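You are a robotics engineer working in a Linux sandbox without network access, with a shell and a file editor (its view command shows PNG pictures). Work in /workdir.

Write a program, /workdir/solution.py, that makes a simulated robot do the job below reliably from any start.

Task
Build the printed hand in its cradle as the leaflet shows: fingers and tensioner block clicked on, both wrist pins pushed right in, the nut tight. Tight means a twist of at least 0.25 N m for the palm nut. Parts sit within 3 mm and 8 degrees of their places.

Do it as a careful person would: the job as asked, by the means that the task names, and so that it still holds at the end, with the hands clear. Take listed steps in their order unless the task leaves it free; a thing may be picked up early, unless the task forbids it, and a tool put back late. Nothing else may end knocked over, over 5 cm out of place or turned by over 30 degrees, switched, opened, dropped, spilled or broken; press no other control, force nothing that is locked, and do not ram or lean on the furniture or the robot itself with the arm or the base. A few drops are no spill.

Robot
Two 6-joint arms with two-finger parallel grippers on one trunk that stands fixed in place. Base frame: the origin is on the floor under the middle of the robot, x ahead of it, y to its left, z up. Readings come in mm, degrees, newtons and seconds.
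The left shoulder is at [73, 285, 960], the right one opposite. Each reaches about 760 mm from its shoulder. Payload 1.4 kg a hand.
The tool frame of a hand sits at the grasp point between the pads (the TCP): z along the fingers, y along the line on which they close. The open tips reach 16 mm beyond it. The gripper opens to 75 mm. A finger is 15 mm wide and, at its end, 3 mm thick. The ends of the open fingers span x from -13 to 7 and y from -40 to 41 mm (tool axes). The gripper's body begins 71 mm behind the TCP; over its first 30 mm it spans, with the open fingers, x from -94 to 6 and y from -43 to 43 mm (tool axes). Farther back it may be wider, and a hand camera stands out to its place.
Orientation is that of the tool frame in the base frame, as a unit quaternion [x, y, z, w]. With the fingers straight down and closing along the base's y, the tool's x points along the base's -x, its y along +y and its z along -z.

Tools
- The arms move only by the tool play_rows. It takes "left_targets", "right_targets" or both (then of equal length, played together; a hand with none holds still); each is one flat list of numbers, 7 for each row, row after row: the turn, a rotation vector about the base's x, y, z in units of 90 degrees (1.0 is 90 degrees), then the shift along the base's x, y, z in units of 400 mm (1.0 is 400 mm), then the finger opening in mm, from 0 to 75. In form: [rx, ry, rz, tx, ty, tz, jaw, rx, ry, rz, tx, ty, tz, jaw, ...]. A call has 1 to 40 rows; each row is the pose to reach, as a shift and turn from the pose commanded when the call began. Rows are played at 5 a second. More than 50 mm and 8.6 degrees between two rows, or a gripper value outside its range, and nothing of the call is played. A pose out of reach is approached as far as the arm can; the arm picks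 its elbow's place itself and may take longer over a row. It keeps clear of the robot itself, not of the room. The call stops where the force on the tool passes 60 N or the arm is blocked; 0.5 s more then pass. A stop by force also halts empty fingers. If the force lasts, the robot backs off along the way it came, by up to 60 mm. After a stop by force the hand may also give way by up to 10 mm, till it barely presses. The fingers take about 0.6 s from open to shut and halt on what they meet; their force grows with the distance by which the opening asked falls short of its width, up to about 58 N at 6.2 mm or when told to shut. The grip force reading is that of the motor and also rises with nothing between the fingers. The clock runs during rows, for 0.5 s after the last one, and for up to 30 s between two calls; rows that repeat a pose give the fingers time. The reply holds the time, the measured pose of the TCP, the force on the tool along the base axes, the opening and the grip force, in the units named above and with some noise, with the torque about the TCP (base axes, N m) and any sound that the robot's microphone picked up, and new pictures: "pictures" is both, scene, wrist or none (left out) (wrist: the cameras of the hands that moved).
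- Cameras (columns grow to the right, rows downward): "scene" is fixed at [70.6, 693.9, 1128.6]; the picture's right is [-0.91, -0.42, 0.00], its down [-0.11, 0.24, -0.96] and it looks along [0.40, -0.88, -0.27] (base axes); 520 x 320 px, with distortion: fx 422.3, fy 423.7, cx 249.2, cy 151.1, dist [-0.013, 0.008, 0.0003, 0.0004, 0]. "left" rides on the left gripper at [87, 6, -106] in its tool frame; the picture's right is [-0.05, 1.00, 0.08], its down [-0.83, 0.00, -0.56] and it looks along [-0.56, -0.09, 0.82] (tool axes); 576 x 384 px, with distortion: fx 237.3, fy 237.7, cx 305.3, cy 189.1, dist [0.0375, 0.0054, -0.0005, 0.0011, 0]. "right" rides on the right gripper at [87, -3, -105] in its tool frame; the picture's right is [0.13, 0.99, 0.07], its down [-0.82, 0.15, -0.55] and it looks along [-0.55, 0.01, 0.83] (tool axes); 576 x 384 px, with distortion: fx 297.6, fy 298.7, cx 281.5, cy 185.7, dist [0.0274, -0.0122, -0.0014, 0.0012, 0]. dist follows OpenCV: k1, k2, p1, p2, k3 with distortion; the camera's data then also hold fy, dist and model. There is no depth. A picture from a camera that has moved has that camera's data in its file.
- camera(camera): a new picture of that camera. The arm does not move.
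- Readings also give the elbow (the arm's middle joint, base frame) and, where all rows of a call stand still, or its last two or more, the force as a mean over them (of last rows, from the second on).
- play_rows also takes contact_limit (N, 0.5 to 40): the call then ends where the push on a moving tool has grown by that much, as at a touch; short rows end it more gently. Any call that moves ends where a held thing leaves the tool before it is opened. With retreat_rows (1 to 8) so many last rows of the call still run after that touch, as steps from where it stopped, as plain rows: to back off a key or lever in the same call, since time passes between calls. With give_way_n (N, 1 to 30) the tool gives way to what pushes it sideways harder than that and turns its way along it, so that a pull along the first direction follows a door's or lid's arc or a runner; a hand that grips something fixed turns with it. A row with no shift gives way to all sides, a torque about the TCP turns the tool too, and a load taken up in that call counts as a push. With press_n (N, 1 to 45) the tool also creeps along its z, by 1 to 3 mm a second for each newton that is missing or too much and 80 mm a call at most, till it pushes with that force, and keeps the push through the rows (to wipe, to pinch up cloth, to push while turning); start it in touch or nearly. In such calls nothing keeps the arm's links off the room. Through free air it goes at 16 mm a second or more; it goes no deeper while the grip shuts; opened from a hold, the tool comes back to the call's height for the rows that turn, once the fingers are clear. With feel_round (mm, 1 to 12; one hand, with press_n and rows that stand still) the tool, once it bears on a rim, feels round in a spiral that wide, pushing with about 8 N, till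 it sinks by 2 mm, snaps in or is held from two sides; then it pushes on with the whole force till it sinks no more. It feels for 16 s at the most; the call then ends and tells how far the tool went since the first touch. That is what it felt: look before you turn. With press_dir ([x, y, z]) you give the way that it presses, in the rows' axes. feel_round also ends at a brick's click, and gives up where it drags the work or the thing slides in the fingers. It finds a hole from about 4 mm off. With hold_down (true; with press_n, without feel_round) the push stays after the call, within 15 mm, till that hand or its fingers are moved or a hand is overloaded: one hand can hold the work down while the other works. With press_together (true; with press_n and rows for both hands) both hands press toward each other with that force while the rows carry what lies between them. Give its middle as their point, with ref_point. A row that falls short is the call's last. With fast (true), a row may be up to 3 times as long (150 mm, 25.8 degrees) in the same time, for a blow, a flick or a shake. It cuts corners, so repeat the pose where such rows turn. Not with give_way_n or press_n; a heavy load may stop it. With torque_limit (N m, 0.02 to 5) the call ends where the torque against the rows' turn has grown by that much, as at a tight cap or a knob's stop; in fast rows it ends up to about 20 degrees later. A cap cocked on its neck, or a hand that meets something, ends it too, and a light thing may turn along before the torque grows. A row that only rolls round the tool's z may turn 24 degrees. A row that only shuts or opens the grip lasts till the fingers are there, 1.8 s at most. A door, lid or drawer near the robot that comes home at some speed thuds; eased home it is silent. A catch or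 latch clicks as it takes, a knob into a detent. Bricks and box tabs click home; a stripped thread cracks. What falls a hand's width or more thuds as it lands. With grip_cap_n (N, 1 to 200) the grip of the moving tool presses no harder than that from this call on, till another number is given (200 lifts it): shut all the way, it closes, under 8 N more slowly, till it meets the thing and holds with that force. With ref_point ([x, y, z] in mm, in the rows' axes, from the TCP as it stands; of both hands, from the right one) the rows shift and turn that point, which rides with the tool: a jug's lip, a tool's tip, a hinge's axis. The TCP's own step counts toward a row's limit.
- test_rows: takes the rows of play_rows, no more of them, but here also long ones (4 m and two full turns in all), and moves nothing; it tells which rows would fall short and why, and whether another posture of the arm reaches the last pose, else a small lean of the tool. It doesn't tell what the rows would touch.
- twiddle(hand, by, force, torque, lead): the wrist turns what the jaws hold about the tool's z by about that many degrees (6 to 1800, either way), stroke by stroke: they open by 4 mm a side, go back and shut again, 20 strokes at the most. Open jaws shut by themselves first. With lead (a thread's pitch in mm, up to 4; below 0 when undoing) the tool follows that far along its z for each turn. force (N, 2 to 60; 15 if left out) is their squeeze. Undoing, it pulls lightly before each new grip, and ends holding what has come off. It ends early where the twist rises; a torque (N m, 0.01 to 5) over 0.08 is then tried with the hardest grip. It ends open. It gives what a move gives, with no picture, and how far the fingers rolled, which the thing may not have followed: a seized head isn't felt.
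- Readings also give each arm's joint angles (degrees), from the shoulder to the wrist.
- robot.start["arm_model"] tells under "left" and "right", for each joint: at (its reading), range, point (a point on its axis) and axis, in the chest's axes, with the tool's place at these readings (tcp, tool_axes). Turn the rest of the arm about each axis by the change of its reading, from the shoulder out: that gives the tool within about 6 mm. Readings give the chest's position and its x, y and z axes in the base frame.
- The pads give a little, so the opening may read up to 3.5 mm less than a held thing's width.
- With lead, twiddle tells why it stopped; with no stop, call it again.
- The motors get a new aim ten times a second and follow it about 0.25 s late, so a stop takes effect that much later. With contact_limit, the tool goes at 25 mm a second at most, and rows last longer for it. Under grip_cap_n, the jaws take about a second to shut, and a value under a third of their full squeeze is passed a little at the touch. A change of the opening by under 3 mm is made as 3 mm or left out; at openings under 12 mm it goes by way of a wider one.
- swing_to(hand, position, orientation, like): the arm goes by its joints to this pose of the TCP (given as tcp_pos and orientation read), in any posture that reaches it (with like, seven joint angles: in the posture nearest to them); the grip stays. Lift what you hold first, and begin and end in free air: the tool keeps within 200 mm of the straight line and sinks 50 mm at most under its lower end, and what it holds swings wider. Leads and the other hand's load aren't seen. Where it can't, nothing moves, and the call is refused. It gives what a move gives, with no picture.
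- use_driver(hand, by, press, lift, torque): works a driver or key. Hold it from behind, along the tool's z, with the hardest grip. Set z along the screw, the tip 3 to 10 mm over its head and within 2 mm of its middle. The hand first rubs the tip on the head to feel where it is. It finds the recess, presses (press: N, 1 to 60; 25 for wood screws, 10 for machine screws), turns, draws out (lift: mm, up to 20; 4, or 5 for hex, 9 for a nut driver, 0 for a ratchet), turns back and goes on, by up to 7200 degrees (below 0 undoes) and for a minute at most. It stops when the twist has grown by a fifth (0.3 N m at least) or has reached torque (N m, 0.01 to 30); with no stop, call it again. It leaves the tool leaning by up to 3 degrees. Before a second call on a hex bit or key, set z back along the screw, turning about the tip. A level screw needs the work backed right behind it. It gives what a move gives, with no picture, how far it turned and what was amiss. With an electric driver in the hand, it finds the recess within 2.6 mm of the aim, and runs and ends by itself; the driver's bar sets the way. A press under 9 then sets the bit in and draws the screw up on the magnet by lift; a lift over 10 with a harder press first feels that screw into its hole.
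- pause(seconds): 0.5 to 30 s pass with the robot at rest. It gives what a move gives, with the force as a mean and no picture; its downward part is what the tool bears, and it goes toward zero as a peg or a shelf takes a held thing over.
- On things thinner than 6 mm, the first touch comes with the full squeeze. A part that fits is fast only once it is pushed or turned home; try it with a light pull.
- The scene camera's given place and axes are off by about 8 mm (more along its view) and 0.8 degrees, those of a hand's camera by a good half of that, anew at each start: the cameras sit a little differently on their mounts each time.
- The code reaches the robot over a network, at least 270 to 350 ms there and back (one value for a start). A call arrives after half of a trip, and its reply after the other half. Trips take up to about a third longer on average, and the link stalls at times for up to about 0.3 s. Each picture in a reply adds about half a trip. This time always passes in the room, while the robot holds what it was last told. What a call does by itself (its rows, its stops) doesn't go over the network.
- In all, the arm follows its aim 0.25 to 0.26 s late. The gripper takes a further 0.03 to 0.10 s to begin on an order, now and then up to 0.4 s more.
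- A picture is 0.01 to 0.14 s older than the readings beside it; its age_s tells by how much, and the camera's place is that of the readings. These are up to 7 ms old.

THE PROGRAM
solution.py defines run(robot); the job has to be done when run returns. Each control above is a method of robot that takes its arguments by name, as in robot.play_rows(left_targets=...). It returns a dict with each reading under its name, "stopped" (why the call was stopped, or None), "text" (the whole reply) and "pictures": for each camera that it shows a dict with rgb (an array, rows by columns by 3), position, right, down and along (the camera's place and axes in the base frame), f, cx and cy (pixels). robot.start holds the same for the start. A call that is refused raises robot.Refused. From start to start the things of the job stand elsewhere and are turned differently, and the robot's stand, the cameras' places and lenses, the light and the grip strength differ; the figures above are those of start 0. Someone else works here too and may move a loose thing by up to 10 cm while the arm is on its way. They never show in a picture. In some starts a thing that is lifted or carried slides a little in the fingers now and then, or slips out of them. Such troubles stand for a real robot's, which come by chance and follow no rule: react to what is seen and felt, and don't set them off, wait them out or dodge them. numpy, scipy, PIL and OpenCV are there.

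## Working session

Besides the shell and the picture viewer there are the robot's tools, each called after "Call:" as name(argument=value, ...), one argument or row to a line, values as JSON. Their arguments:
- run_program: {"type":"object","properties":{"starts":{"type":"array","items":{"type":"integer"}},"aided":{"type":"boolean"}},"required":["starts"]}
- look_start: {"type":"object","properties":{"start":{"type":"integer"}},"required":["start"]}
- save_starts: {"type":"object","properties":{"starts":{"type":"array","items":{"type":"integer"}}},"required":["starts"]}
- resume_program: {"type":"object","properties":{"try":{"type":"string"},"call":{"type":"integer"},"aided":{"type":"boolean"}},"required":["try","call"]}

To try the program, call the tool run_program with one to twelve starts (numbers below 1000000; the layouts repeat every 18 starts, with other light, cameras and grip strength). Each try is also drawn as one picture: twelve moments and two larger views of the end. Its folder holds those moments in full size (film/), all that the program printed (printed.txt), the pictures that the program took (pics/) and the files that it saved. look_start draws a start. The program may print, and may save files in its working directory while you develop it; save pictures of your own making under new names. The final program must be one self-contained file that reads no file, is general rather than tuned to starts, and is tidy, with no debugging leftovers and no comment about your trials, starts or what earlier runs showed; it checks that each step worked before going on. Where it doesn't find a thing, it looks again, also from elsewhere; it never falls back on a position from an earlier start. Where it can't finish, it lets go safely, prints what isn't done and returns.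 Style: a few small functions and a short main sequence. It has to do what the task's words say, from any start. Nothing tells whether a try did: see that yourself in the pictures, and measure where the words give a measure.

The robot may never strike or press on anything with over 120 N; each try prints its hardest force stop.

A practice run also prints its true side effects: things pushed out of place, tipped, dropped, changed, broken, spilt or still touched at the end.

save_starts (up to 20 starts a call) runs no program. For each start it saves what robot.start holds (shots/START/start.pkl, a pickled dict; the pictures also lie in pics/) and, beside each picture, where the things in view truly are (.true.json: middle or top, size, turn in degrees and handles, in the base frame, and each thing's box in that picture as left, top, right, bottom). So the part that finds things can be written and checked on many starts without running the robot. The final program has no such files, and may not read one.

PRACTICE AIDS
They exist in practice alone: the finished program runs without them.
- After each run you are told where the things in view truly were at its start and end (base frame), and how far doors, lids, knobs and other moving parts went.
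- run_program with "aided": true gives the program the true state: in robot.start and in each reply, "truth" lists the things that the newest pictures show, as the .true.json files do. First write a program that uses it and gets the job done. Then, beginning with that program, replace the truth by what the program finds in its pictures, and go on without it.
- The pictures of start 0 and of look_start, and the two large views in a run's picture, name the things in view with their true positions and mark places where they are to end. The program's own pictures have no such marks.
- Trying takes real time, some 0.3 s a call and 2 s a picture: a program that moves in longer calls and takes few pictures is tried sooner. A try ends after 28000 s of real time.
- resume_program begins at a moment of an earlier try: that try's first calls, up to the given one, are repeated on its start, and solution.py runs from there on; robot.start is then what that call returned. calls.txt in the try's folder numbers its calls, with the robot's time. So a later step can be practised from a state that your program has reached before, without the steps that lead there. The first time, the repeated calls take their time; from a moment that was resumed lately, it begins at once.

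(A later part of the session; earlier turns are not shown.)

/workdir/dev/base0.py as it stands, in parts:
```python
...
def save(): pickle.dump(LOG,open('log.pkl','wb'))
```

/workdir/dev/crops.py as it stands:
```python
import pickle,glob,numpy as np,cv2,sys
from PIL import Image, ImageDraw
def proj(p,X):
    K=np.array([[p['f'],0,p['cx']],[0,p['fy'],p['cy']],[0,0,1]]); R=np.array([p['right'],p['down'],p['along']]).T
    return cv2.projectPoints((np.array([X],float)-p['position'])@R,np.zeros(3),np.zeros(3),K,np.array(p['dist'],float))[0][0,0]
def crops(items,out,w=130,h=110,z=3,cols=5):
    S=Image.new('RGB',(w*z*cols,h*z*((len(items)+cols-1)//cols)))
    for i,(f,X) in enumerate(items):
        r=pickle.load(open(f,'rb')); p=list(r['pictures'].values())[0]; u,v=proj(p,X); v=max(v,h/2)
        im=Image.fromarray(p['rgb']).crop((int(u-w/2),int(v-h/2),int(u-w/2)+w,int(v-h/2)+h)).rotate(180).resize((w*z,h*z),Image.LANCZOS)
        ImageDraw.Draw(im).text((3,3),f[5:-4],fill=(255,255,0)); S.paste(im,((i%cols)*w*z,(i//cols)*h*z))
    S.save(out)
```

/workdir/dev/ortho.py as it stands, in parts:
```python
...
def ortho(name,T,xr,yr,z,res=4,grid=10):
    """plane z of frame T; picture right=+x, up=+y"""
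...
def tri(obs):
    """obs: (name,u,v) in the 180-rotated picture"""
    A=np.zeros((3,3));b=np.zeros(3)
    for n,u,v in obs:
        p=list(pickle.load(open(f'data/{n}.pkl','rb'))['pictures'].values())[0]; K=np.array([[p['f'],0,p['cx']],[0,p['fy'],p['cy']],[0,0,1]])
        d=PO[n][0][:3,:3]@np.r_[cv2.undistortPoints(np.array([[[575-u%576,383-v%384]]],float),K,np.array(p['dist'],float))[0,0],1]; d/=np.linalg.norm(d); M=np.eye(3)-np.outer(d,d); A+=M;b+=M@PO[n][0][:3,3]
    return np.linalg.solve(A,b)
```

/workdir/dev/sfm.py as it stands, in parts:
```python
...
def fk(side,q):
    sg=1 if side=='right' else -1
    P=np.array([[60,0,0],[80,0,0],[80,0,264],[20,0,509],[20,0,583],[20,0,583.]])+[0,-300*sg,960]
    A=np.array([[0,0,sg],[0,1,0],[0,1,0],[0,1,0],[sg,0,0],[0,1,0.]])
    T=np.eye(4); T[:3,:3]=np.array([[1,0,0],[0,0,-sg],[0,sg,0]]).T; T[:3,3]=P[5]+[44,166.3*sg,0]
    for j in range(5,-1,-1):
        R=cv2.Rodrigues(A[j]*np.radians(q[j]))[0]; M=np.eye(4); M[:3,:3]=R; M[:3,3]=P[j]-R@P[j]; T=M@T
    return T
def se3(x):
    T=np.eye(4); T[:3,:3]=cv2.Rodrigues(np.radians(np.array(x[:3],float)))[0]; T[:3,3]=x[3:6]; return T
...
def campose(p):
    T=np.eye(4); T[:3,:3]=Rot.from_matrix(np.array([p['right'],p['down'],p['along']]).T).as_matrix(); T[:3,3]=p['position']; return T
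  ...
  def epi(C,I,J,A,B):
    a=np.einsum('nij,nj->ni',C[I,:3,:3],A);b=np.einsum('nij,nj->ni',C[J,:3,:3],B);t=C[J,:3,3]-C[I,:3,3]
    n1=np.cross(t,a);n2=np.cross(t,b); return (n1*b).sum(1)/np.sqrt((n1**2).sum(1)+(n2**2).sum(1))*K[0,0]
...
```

View /workdir/v/a.png

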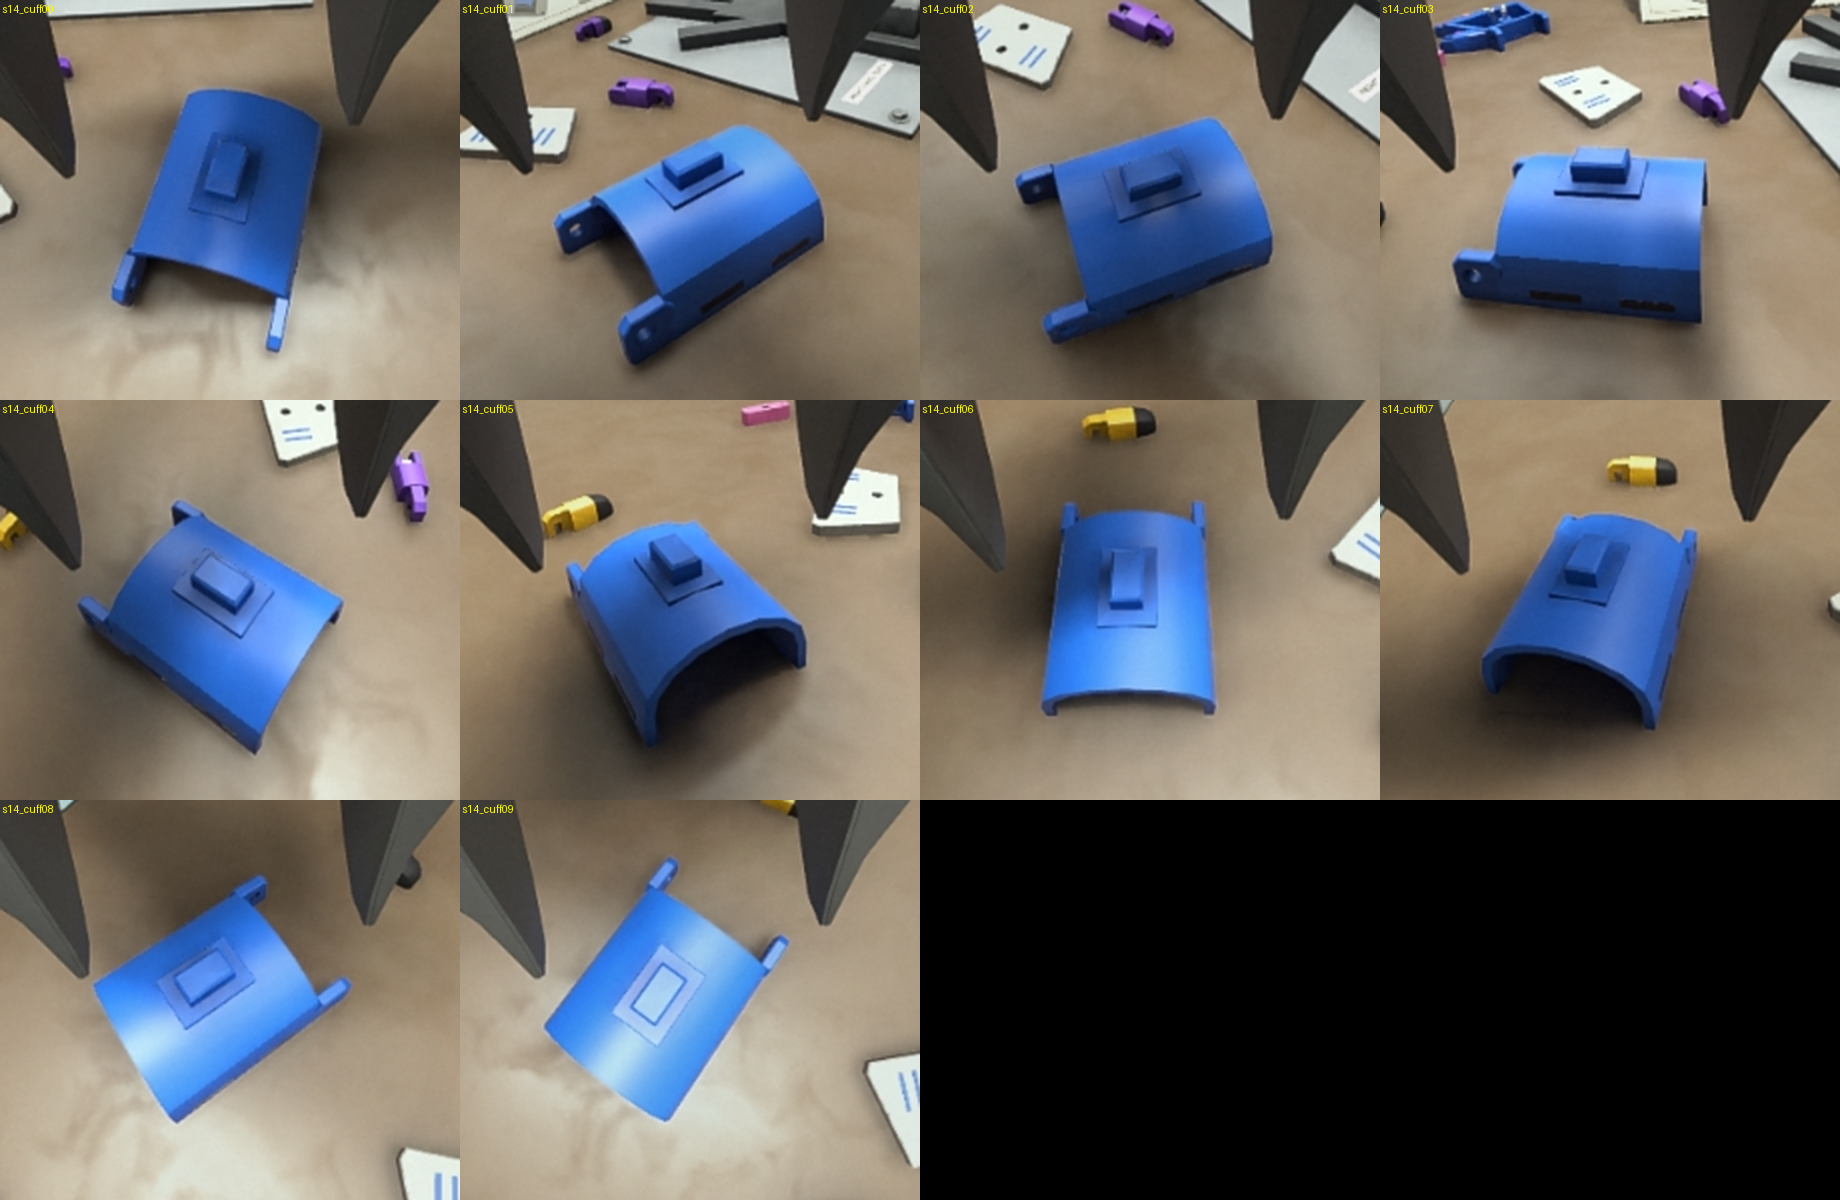

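View /workdir/v/b.png

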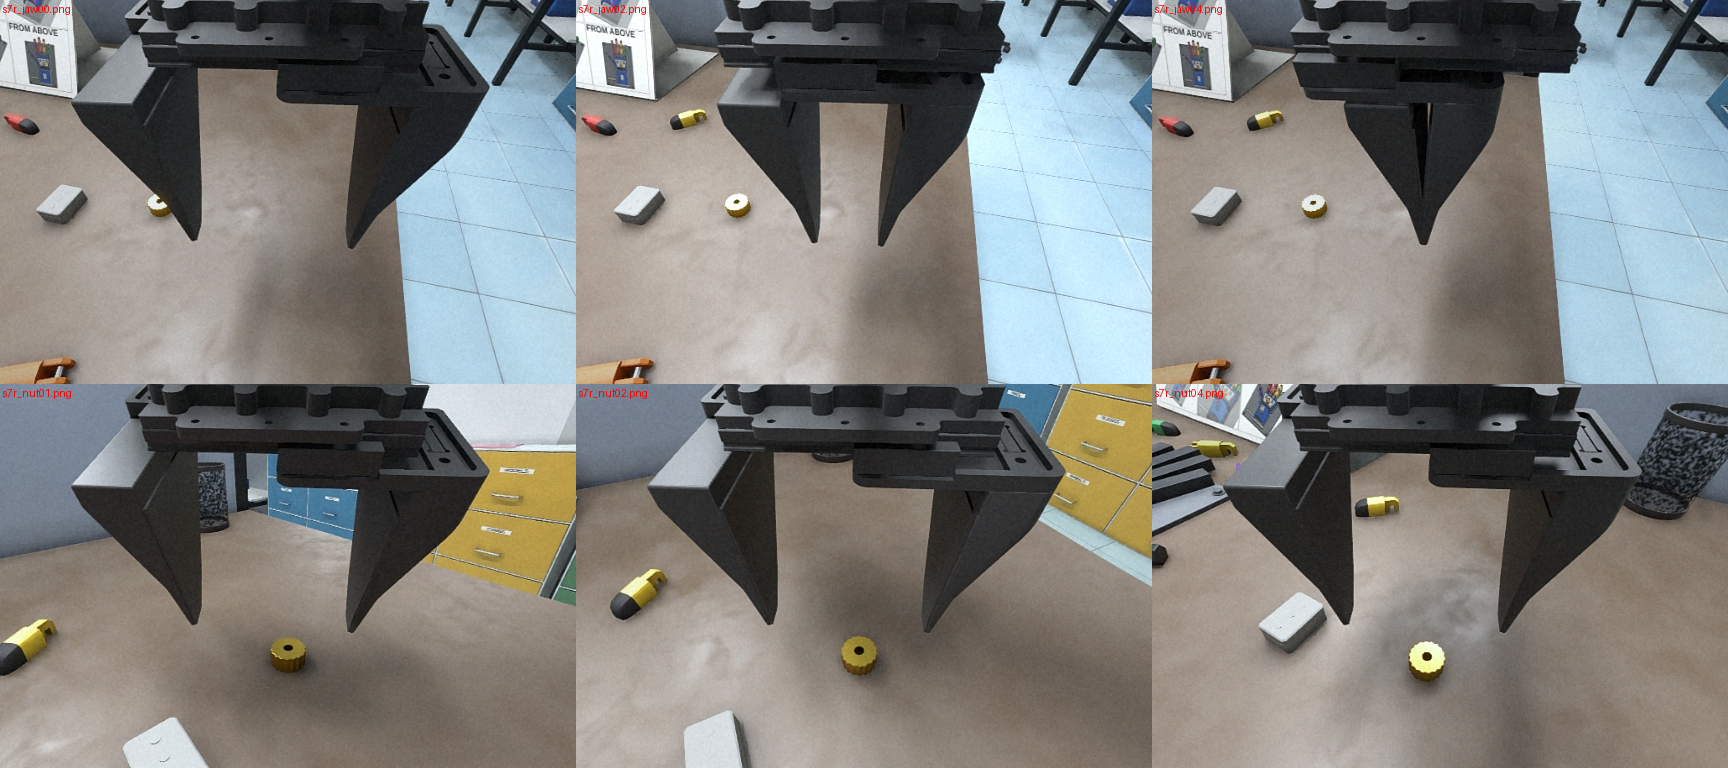

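```bash
cd /workdir; mkdir -p src
cat > src/10_geometry.py <<'E'
"""Builds the printed hand in its cradle.

Every part is known as a set of convex solids. The hand cameras find the parts by fitting the
edges of these models, which also calibrates the arms, and guide each part into its place.
Lengths are in mm, angles in degrees, poses are 4 x 4 matrices.
"""
import itertools

import cv2
import numpy as np
from numpy.linalg import inv, norm
from scipy.spatial import ConvexHull
from scipy.spatial.transform import Rotation


# ---------------------------------------------------------------- poses

def pose(turn=(0, 0, 0), shift=(0, 0, 0)):
    T = np.eye(4)
    T[:3, :3] = cv2.Rodrigues(np.radians(np.array(turn, float)))[0]
    T[:3, 3] = shift
    return T


def at(x=0.0, y=0.0, z=0.0, yaw=0.0):
    return pose((0, 0, yaw), (x, y, z))


def moved(T, points):
    return np.asarray(points) @ T[:3, :3].T + T[:3, 3]


def twist(T):
    """The six numbers (turn, shift) of a pose."""
    return np.r_[np.degrees(cv2.Rodrigues(T[:3, :3])[0].ravel()), T[:3, 3]]


def untwist(x):
    return pose(x[:3], x[3:6])


def yaw_of(T):
    return np.degrees(np.arctan2(T[1, 0], T[0, 0]))


def unit(v):
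    return v / np.maximum(norm(v, axis=-1, keepdims=True), 1e-9)


# ---------------------------------------------------------------- solids

def prism(outline, low, high, axis=2):
    """Corners of an outline that is drawn out along one axis."""
    outline = np.array(outline, float)
    return np.vstack([np.insert(outline, axis, level, axis=1) for level in (low, high)])


def box(x0, x1, y0, y1, z0, z1):
    return prism([(x0, y0), (x1, y0), (x1, y1), (x0, y1)], z0, z1)


def circle(a, b, radius, corners=16):
    angle = np.arange(corners) * 2 * np.pi / corners
    return np.c_[a + radius * np.cos(angle), b + radius * np.sin(angle)]


def mirrored(outline, axis):
    outline = np.array(outline, float)
    return np.vstack([outline, outline * np.where(np.arange(outline.shape[1]) == axis, -1, 1)])


class Shape:
    """A union of convex solids, each with its corners and paint, and points along its edges."""

    def __init__(self, solids, spacing=1.2):
        self.solids = [corners for corners, _ in solids]
        self.paints = np.array([paint for _, paint in solids])
        self.corners = np.vstack(self.solids)
        hulls = [ConvexHull(corners) for corners in self.solids]
        planes = [np.unique(hull.equations.round(5), axis=0) for hull in hulls]
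        self.planes = np.vstack(planes)
        self.first_plane = np.cumsum([0] + [len(p) for p in planes[:-1]])
        rows, first = [], 0
        for number, hull in enumerate(hulls):
            for face, corner in np.argwhere(hull.neighbors > np.arange(len(hull.neighbors))[:, None]):
                normals = hull.equations[[face, hull.neighbors[face, corner]], :3]
                a, b = np.delete(hull.simplices[face], corner) + first
                length = norm(self.corners[a] - self.corners[b])
                if normals[0] @ normals[1] < 0.995 and length > 0.4:
                    count = max(1, round(length / spacing))
                    rows += [(a, b, number, (i + 0.5) / count, length / count / spacing, *normals.ravel())
                             for i in range(count)]
            first += len(hull.points)
        rows = np.array(rows)
        self._keep(rows)
        self._keep(rows[self._exposed()])

    def _keep(self, rows):
        self.rows = rows
        a, b = self.corners[rows[:, :2].T.astype(int)]
        self.points, self.tangents = a + (b - a) * rows[:, 3:4], unit(b - a)
        self.owner, self.share = rows[:, 2].astype(int), np.minimum(rows[:, 4], 1)
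        self.normals = rows[:, 5:].reshape(-1, 2, 3)

    def _exposed(self):
        """Edges that are neither buried in another solid nor flush with one of the same paint."""
        alike = self.paints[self.owner][:, None] == self.paints
        keep = self.depths(self.points).min(1) > -0.05
        for face, other in (self.normals.transpose(1, 0, 2), self.normals.transpose(1, 0, 2)[::-1]):
            onward = self.points + 0.3 * unit(other - face * (face * other).sum(1, keepdims=True))
            below, above = self.depths(onward - 0.15 * face), self.depths(onward + 0.15 * face)
            keep &= ~(((below < 0) & alike).any(1) & (above.min(1) > 0))
        return keep

    def depths(self, points):
        """About how far each point lies outside each solid."""
        return np.maximum.reduceat(points @ self.planes[:, :3].T + self.planes[:, 3], self.first_plane, axis=1)

    def hides(self, eye, points, margin=-0.08):
        """Which points lie behind the shape, seen from eye."""
        rate = ((points - eye) @ self.planes[:, :3].T).astype(np.float32) + np.float32(1e-9)
        crossing = (margin - self.planes[:, :3] @ eye - self.planes[:, 3]).astype(np.float32) / rate
        enter = np.maximum.reduceat(np.where(rate < 0, crossing, 0), self.first_plane, axis=1)
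        leave = np.minimum.reduceat(np.where(rate > 0, crossing, 1), self.first_plane, axis=1)
        return (enter < leave).any(1)

    def edges(self, eye):
        """Numbers of the edge points that show from eye."""
        facing = np.einsum('nij,nj->ni', self.normals, eye - self.points) > 0
        sharp = (self.normals[:, 0] * self.normals[:, 1]).sum(1) < 0.8
        index = np.flatnonzero((facing[:, 0] != facing[:, 1]) | (sharp & facing[:, 0]))
        return index[~self.hides(eye, self.points[index])]


E
cat > src/30_picture.py <<'E'
# ---------------------------------------------------------------- pictures

class Picture:
    """A camera picture without its lens distortion, as brightness and two colour differences."""

    def __init__(self, data):
        self.K = np.array([[data['f'], 0, data['cx']], [0, data.get('fy', data['f']), data['cy']], [0, 0, 1]])
        self.size = np.array(data['rgb'].shape[1::-1])
        grid = cv2.initUndistortRectifyMap(self.K, np.array(data.get('dist', np.zeros(5)), float), None, self.K,
                                           tuple(self.size), cv2.CV_32FC2)[0]
        self.rgb = cv2.remap(np.float32(data['rgb']), grid, None, cv2.INTER_CUBIC,
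                             borderMode=cv2.BORDER_REPLICATE).clip(0, 255)
        self.free = ((grid > 3) & (grid < self.size - 4)).all(2)
        self.tones = cv2.GaussianBlur(self.rgb, (0, 0), 0.6) @ np.float32([[0.3, 0.59, 0.11], [0.7, -0.59, -0.11],
                                                                          [-0.24, -0.47, 0.71]]).T

    def pixels(self, points):
        return (points / np.maximum(points[..., 2:], 1)) @ self.K[:2].T

    def rays(self, pixels):
        return np.insert(np.asarray(pixels, float), 2, 1, axis=-1) @ inv(self.K).T

    def shows(self, pixels):
        column, row = np.moveaxis(np.clip(np.rint(pixels), 0, self.size - 1).astype(int), -1, 0)
        return self.free[row, column] & (pixels > 1).all(-1) & (pixels < self.size - 2).all(-1)

    def slopes(self, pixels, across, reach):
        """Edge strength at half-pixel steps across the given places."""
        steps = np.arange(-2 * reach - 2, 2 * reach + 3) / 2
        along = across[:, ::-1] * (1, -1)
        lines = pixels[:, None] + steps[:, None] * across[:, None]
        profile = sum(cv2.remap(self.tones, np.float32(lines + side * along[:, None]), None, cv2.INTER_CUBIC,
                                borderMode=cv2.BORDER_REPLICATE) for side in (-1.2, 0, 1.2)) / 3
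        return steps[1:-1], norm(profile[:, 2:] - profile[:, :-2], axis=2) / np.sqrt(profile[:, 1:-1, 0] / 100 + 0.2)

    def nearest_edges(self, pixels, across, reach):
        """Offset to the likeliest edge across each place, and how clear it is (0 to 1)."""
        steps, slope = self.slopes(pixels, across, reach)
        before, middle, after = slope[:, :-2], slope[:, 1:-1], slope[:, 2:]
        clear = np.where((middle >= before) & (middle > after), middle ** 2 / (middle ** 2 + 25), 0)
        best = np.arange(len(pixels)), (clear * middle ** 0.3 * np.exp(-(steps[1:-1] / reach) ** 2)).argmax(1)
        bend = np.minimum(before[best] - 2 * middle[best] + after[best], -1e-6)
        return steps[1:-1][best[1]] + np.clip(0.25 * (before[best] - after[best]) / bend, -0.5, 0.5), clear[best]

    def outline(self, shape, T, index):
        """Pixels of a shape's edge points at pose T, and the directions across them."""
        points = moved(T, shape.points[index])
        pixels = self.pixels(points)
        along = unit(self.pixels(points + 0.1 * shape.tangents[index] @ T[:3, :3].T) - pixels)
        return points, pixels, along[:, ::-1] * (1, -1)


E
cat > dev/pm.py <<'E'
# parametric models, units: mm at start 7's scale
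import json,os
P=dict(
 px0=-149.5,px1=136,py0=-106,py1=137,pz=-15.5,tz=-20,bi=12,lx0=-108,lx1=-95,ly0=54,ly1=124,
 rx0=-137,rw0=47.5,rx1=0,rx2=67,rw2=56.5,fw=9.7,gx1=-131,gh=6,hx0=-122,hx1=-51,hw=33,hz0=20,hz1=37,pegy=22.2,pegr=3.8,pegh=7.5,pegh0=6,pegr1=2.6,
 e0=65,e1=84,e2=91,e3=85,e4=70,
 kx0=24.5,ky0=59,ka0=48,kx1=71.5,ky1=37.5,ka1=9,kx2=76.5,ky2=12.5,ka2=2.5,kx3=74.5,ky3=-13,ka3=-3.5,kx4=67,ky4=-38,ka4=-12,
 ax0=-11,aw0=31.2,ax1=42,aw1=46.5,ax2=54.5,ah=24,ix0=-6.5,iw0=27.5,iw1=40.5,floor=4,ex0=-31,ey0=26.5,ey1=32.5,eh=28,ec=4,wx=-21,wz=17,wr=3.2,
 sx=3.5,bossr=7,studr=2.9,studh=38,postx=28,postr=2.6,posth=28,holer=4.6,dotx=-12,dotr=3.8,tbx=-30,
 W=9,H=17.9,c1=3,c2=3.,c3=.7,fx0=8,fx1=7,fh=16.6,fc=4,fy0=4.7,fy1=9,pinz=9,pinr=1.6,gx0=-7,gx=9,gy=3.9,gz0=1,gz1=16.6,gc=4,slot=2.2,slotz=11,
 L0=34,L1=46,L2=50,L3=48,L4=39,
 T0=31,T1=43,T2=47,T3=44,T4=37,C0=17,C1=25,C2=27,C3=25,C4=21,tw1=8.6,th1=17,tw2=7.4,th2=14.,tw3=4,th3=8,tm=6,tb3=1,
 barl=24.3,barw=7,barh=15,barc=2,barr=4,bardx=17,bardr=1.6,
 bl=19,bw=13,bh=15.5,bc=2,bdx=11,bdr=3,
 nr=11.5,nh=11,nhr=3,
 pr=9.7,pl=11,sl=17,sr=2.7,
 vx0=-10,vw0=31,vx1=43,vw1=45,vh=9,vc=2,vr=4,vr2=3.8,v1=22,v2=28,vs0=18,vs1=36,vsw=1,
 ux0=-121,ux1=-36,uw=40,uz0=24,uz1=43.5,ut=4.5,uex=-11,uey=33.8,ueh=27,uec=4,uex0=-44,ulx=-75,ull=12,ulw=6,ulh=54,upl=19,upw=13,uph=44.5,uhr=3.6,
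)
if os.path.exists('dev/params.json'): P.update(json.load(open('dev/params.json')))
class NS:
    def __init__(s,d): s.__dict__.update(d)
def section(p,w=None,h=None,b=0):
    w=w or p.W; h=h or p.H; k=w/p.W
    return mirrored([(w,b),(w,h-p.c1*k),(w-p.c2*k,h-p.c3*k),(0.001,h)],0)
def fork(p,x):
    side=[(x-p.fx0,0),(x+p.fx1-p.fc,0),(x+p.fx1,p.fc),(x+p.fx1,p.fh-p.fc),(x+p.fx1-p.fc,p.fh),(x-p.fx0,p.fh)]
    return [(prism(side,s*p.fy0,s*p.fy1,1),'own') for s in (1,-1)]+[(prism(circle(x,p.pinz,p.pinr,12),-p.fy0,p.fy0,1),'steel')]
def hook(p):
    return [(prism([(p.gx0,p.slotz),(p.gx0,p.gz1-p.gc),(p.gx0+p.gc,p.gz1),(p.gx,p.gz1),(p.gx,p.slotz)],-p.gy,p.gy,1),'own'),
            (box(p.gx0,-p.slot,-p.gy,p.gy,p.gz0,p.slotz),'own'),(box(p.slot,p.gx,-p.gy,p.gy,p.gz0,p.slotz),'own')]
def link(p,i):
    L=getattr(p,f'L{i}'); return hook(p)+[(prism(section(p),p.gx,L-p.fx0,0),'own')]+fork(p,L)
def ring(o,x): return np.insert(o,0,x,axis=1)
def tip(p,i):
    T=getattr(p,f'T{i}');C=getattr(p,f'C{i}'); mid=ring(section(p,p.tw1,p.th1),C)
    return hook(p)+[(np.vstack([ring(section(p),p.gx),mid]),'own'),(np.vstack([mid,ring(section(p,p.tw2,p.th2),T-p.tm),ring(section(p,p.tw3,p.th3,p.tb3),T)]),'black')]
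def knuckle(p,i): return at(getattr(p,f'kx{i}'),getattr(p,f'ky{i}'),0,getattr(p,f'ka{i}'))
def arch(w,z0,z1,n=11):
    R=(w*w+(z1-z0)**2)/(2*(z1-z0)); a=np.linspace(-1,1,n)*np.arcsin(min(1,w/R)); return np.c_[R*np.sin(a),z1-R+R*np.cos(a)]
def cradle(p):
    S=[(box(p.px0,p.px1,p.py0,p.py1,p.tz,p.pz),'plate'),(box(p.lx0,p.lx1,p.ly0,p.ly1,p.pz-1,p.pz+.1),'white'),
       (box(p.rx0,p.rx1,-p.rw0,p.rw0,p.pz,0),'own'),(prism(mirrored([(p.rx1,p.rw0),(p.rx2,p.rw2)],1),p.pz,0),'own'),
       (box(p.rx0,p.gx1,-p.rw0,p.rw0,0,p.gh),'own'),(prism(np.vstack([arch(p.hw,p.hz0,p.hz1),[(p.hw,0),(-p.hw,0)]]),p.hx0,p.hx1,0),'own')]
    S+=[(moved(knuckle(p,i),box(-28,getattr(p,f'e{i}'),-p.fw,p.fw,p.pz,0)),'own') for i in range(5)]
    S+=[(np.vstack([prism(circle(0,s*p.pegy,p.pegr),0,p.pegh0),prism(circle(0,s*p.pegy,p.pegr1),1,p.pegh)]),'steel') for s in (1,-1)]
    return S
def palm(p):
    wo=p.aw0+(p.aw1-p.aw0)*(p.ix0-p.ax0)/(p.ax1-p.ax0)
    S=[(prism(mirrored([(p.ax0,p.aw0),(p.ix0,wo)],1),0,p.ah),'own'),(box(p.ax1,p.ax2,-p.aw1,p.aw1,0,p.ah),'own'),(prism(mirrored([(p.ix0,p.iw0),(p.ax1,p.iw1)],1),0,p.floor),'own'),
       (prism(circle(p.sx,0,p.bossr),p.floor,p.ah),'own'),(prism(circle(p.sx,0,p.studr),p.ah,p.studh),'steel'),(prism(circle(p.postx,0,p.postr),p.floor,p.posth),'steel')]
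    for s in (1,-1):
        S+=[(prism([(p.ix0,s*p.iw0),(p.ix0,s*wo),(p.ax1,s*p.aw1),(p.ax1,s*p.iw1)],0,p.ah),'own'),
            (prism([(p.ax0,0),(p.ex0+p.ec,0),(p.ex0,p.ec),(p.ex0,p.eh-p.ec),(p.ex0+p.ec,p.eh),(p.ax0-p.ec,p.eh),(p.ax0,p.ah)],s*p.ey0,s*p.ey1,1),'own'),
            (prism(circle(p.wx,p.wz,p.wr),s*(p.ey0-.1),s*(p.ey1+.1),1),'hole'),(prism(circle(0,s*p.pegy,p.holer),1,p.floor+.1),'hole')]
    for i in range(5):
        S+=[(moved(knuckle(p,i),c),t) for c,t in fork(p,0)+[(prism(section(p),-23 if i else p.tbx,-p.fx0,0),'own'),(prism(circle(p.dotx,0,p.dotr),10,p.H+.1),'dot')]]
    return S
def slab(l,w,c): return mirrored(mirrored([(l,w-c),(l-c,w)],0),1)
def bar(p): return [(prism(slab(p.barw,p.barl,p.barc),0,p.barh),'own')]+[(prism(circle(0,y,r),1,p.barh+.1),'hole') for y,r in ((0,p.barr),(p.bardx,p.bardr),(-p.bardx,p.bardr))]
def block(p): return [(prism(slab(p.bl,p.bw,p.bc),0,p.bh),'own')]+[(prism(circle(x*p.bdx,0,p.bdr),1,p.bh+.1),'steel') for x in (-1,0,1)]
def nut(p): return [(prism(circle(0,0,p.nr,24),0,p.nh),'own'),(prism(circle(0,0,p.nhr),1,p.nh+.1),'hole')]
def pin(p):
    z=p.pr*.866; return [(prism(circle(0,z,p.pr,6),-p.pl,0,0),'black'),(prism(circle(0,z,p.sr),0,p.sl,0),'steel')]
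def cover(p):
    S=[(prism(mirrored([(p.vx0,p.vw0),(p.vx1-p.vc,p.vw1),(p.vx1,p.vw1-p.vc)],1),0,p.vh),'own'),(prism(circle(p.sx,0,p.vr),1,p.vh+.1),'hole'),(prism(circle(p.postx,0,p.vr2),1,p.vh+.1),'hole')]
    return S+[(box(p.vs0,p.vs1,y-p.vsw,y+p.vsw,1,p.vh+.1),'dot') for y in (p.v1,p.v2,-p.v1,-p.v2)]
def cuff(p):
    o=np.vstack([[(-p.uw,0)],arch(p.uw,p.uz0,p.uz1),[(p.uw,0)]]); w=p.uw-p.ut; n=np.vstack([[(-w,0)],arch(w,p.uz0-p.ut*.4,p.uz1-p.ut),[(w,0)]])
    S=[(prism([o[i],o[i+1],n[i+1],n[i]],p.ux0,p.ux1,0),'own') for i in range(len(o)-1)]
    S+=[(box(p.ulx-p.upl,p.ulx+p.upl,-p.upw,p.upw,p.uph-2,p.uph),'own'),(box(p.ulx-p.ull,p.ulx+p.ull,-p.ulw,p.ulw,p.uph,p.ulh),'own')]
    for s in (1,-1):
        S+=[(prism([(p.ux1,0),(p.uex-p.uec,0),(p.uex,p.uec),(p.uex,p.ueh-p.uec),(p.uex-p.uec,p.ueh),(p.ux1+p.uec,p.ueh),(p.ux1,p.ueh-p.uec)],s*p.uey,s*p.uw,1),'own'),
            (prism(circle(p.wx,p.wz,p.uhr),s*(p.uey-.1),s*(p.uw+.1),1),'hole')]
    return S
MODELS=dict(cradle=cradle,palm=palm,bar=bar,block=block,nut=nut,pin=pin,cover=cover,cuff=cuff)
for i in range(5): MODELS[f'link{i}']=lambda p,i=i:link(p,i); MODELS[f'tip{i}']=lambda p,i=i:tip(p,i)
E
python3 - <<'E'
import json,numpy as np
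S=np.array([[x['size'] for x in json.load(open(f'shots/{i}/pics/000_scene.true.json'))['things']] for i in range(18)])
m=S.mean(0); s=(S*m).sum((1,2))/(m*m).sum(); s/=s[7]; print(s.round(4)); json.dump(list(s),open('data/scales.json','w'))
print((S/s[:,None,None]).mean(0).round(1).tolist())
E
```

```text
[0.9889 0.8798 0.8807 0.8793 0.9307 0.9591 0.8885 1.     0.9354 0.8776
 1.0155 0.9394 0.9519 0.9469 0.902  1.0019 1.0131 1.0117]
[[119.6, 117.8, 38.0], [48.7, 13.8, 14.8], [89.9, 52.9, 9.2], [79.9, 109.4, 53.9], [16.9, 19.5, 28.1], [16.9, 19.5, 28.1], [44.3, 43.4, 18.0], [35.3, 34.5, 18.0], [23.9, 60.2, 18.0], [20.8, 50.3, 18.0], [19.3, 63.9, 18.0], [18.0, 53.3, 18.0], [20.1, 62.1, 18.0], [18.1, 50.2, 18.0], [23.9, 54.2, 18.0], [20.3, 44.2, 18.0]]
```

```bash
cd /workdir; python3 - <<'E'
import pickle,numpy as np,cv2,glob
exec(open('src/10_geometry.py').read());exec(open('src/30_picture.py').read())
out=[]
for pat in ('data/s7_*.pkl','data/s7r_[nbpo]*.pkl'):
    P=[Picture(list(pickle.load(open(f,'rb'))['pictures'].values())[0]) for f in glob.glob(pat)]
    m=np.mean([p.rgb for p in P],0); m=(255*(m/200).clip(0,1)**.6).astype(np.uint8)[110:340,60:560,::-1]
    m=cv2.resize(m,None,fx=3,fy=3,interpolation=cv2.INTER_CUBIC)
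    for u in range(60,560,20): cv2.putText(m,str(u),((u-60)*3-10,10),0,.35,(0,0,255))
    for v in range(120,340,20):
        cv2.putText(m,str(v),(0,(v-110)*3+4),0,.35,(0,0,255))
        for u in range(60,560,20): cv2.circle(m,((u-60)*3+1,(v-110)*3+1),1,(0,255,255),-1)
    out.append(m)
cv2.imwrite('v/a.png',np.vstack(out))
E
```

```text
(no output)
```

View /workdir/v/a.png

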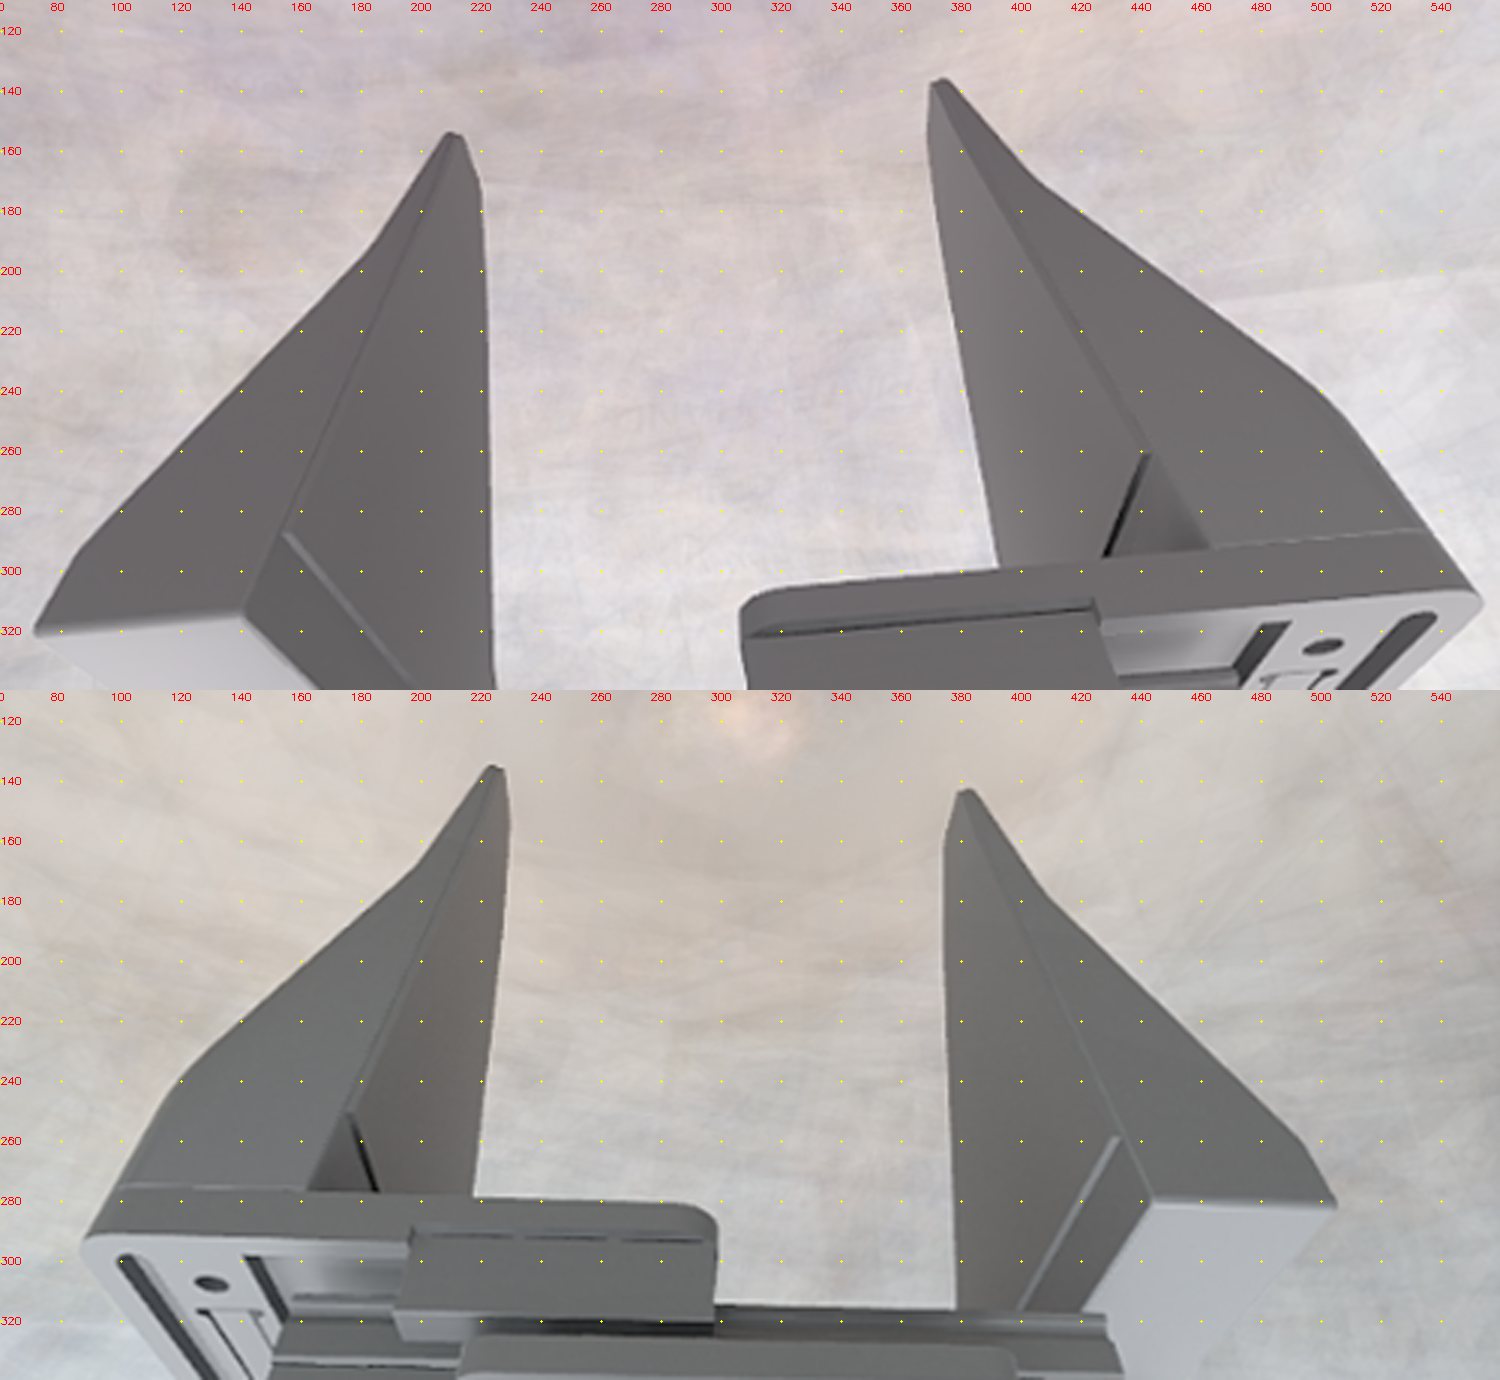

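```bash
cd /workdir; python3 - <<'E'
exec(open('dev/sfm.py').read().split("if __name__")[0])
d=pickle.load(open('shots/7/start.pkl','rb'))
def run(h,err,pts):
    p=d['pictures'][h]; X=np.linalg.inv(fk(h,np.delete(d['arm_model'][h]['at'],2)))@campose(p)@se3(err)
    for ax,val,L in pts:
        o=[]
        for u,v in L:
            r=X[:3,:3]@[(u-p['cx'])/p['f'],(v-p['cy'])/p['fy'],1]; o.append((X[:3,3]+r*(val-X[ax,3])/r[ax]).round(1).tolist())
        print(h,o)
run('left',[-.41,-.14,0,-3.39,-1.59,2.8],[(0,5.5,[(208,154),(213,155),(185,190),(86,293),(71,321),(141,315),(154,287)]),(0,5.5,[(375,136),(370,137),(404,168),(504,244),(554,310),(463,292),(306,311),(320,305),(534,286)]),(1,-37.5,[(220,173),(222,220),(223,280),(225,338)]),(1,37.5,[(369,156),(375,200),(383,250),(393,298)])])
run('right',[-.2,.19,.04,.35,2.11,-10.64],[(0,5.5,[(384,143),(379,143),(409,178),(494,261),(505,281),(443,280),(432,258)]),(0,5.5,[(222,135),(227,136),(199,168),(117,242),(87,292),(162,276),(299,287),(288,280),(100,274)]),(1,37.5,[(374,162),(374,220),(377,280),(378,315)]),(1,-37.5,[(230,153),(227,200),(221,250),(218,277)])])
E
python3 - <<'E'
from PIL import Image
a=Image.open('/workdir/shots/0/pics/000_scene.png').crop((240,0,340,135)).resize((700,945),Image.LANCZOS)
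b=Image.open('/workdir/shots/14/pics/000_scene.png').crop((290,0,440,200)).resize((708,945),Image.LANCZOS)
S=Image.new('RGB',(1408,945));S.paste(a,(0,0));S.paste(b,(700,0));S.point(lambda v:255*(v/255)**.6).save('/workdir/v/a.png')
E
```

```text
left [[5.5, -41.2, 15.4], [5.5, -38.4, 14.0], [5.5, -45.6, -10.6], [5.5, -64.0, -54.8], [5.5, -63.7, -63.1], [5.5, -43.6, -63.2], [5.5, -42.9, -54.9]]
left [[5.5, 40.2, 14.8], [5.5, 37.7, 14.4], [5.5, 45.3, -11.6], [5.5, 61.2, -51.5], [5.5, 61.3, -71.1], [5.5, 43.0, -64.7], [5.5, 2.0, -66.1], [5.5, 5.8, -64.8], [5.5, 60.9, -64.8]]
left [[-4.3, -37.5, 12.2], [-19.0, -37.5, -6.4], [-34.4, -37.5, -29.5], [-49.1, -37.5, -49.0]]
left [[-4.4, 37.5, 12.9], [-19.1, 37.5, -3.3], [-33.2, 37.5, -22.4], [-41.8, 37.5, -41.3]]
right [[5.5, 41.0, 13.9], [5.5, 38.4, 13.7], [5.5, 46.4, -13.6], [5.5, 64.0, -56.3], [5.5, 63.9, -63.9], [5.5, 43.5, -64.3], [5.5, 42.7, -56.0]]
right [[5.5, -40.6, 13.6], [5.5, -38.0, 12.9], [5.5, -45.1, -13.4], [5.5, -61.4, -53.9], [5.5, -61.8, -71.6], [5.5, -43.0, -65.9], [5.5, -2.0, -68.2], [5.5, -5.4, -65.9], [5.5, -61.1, -65.8]]
right [[-4.6, 37.5, 11.0], [-24.0, 37.5, -12.0], [-38.6, 37.5, -37.1], [-47.4, 37.5, -49.9]]
right [[-4.8, -37.5, 13.0], [-21.6, -37.5, -4.5], [-33.5, -37.5, -26.7], [-39.9, -37.5, -37.3]]
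```

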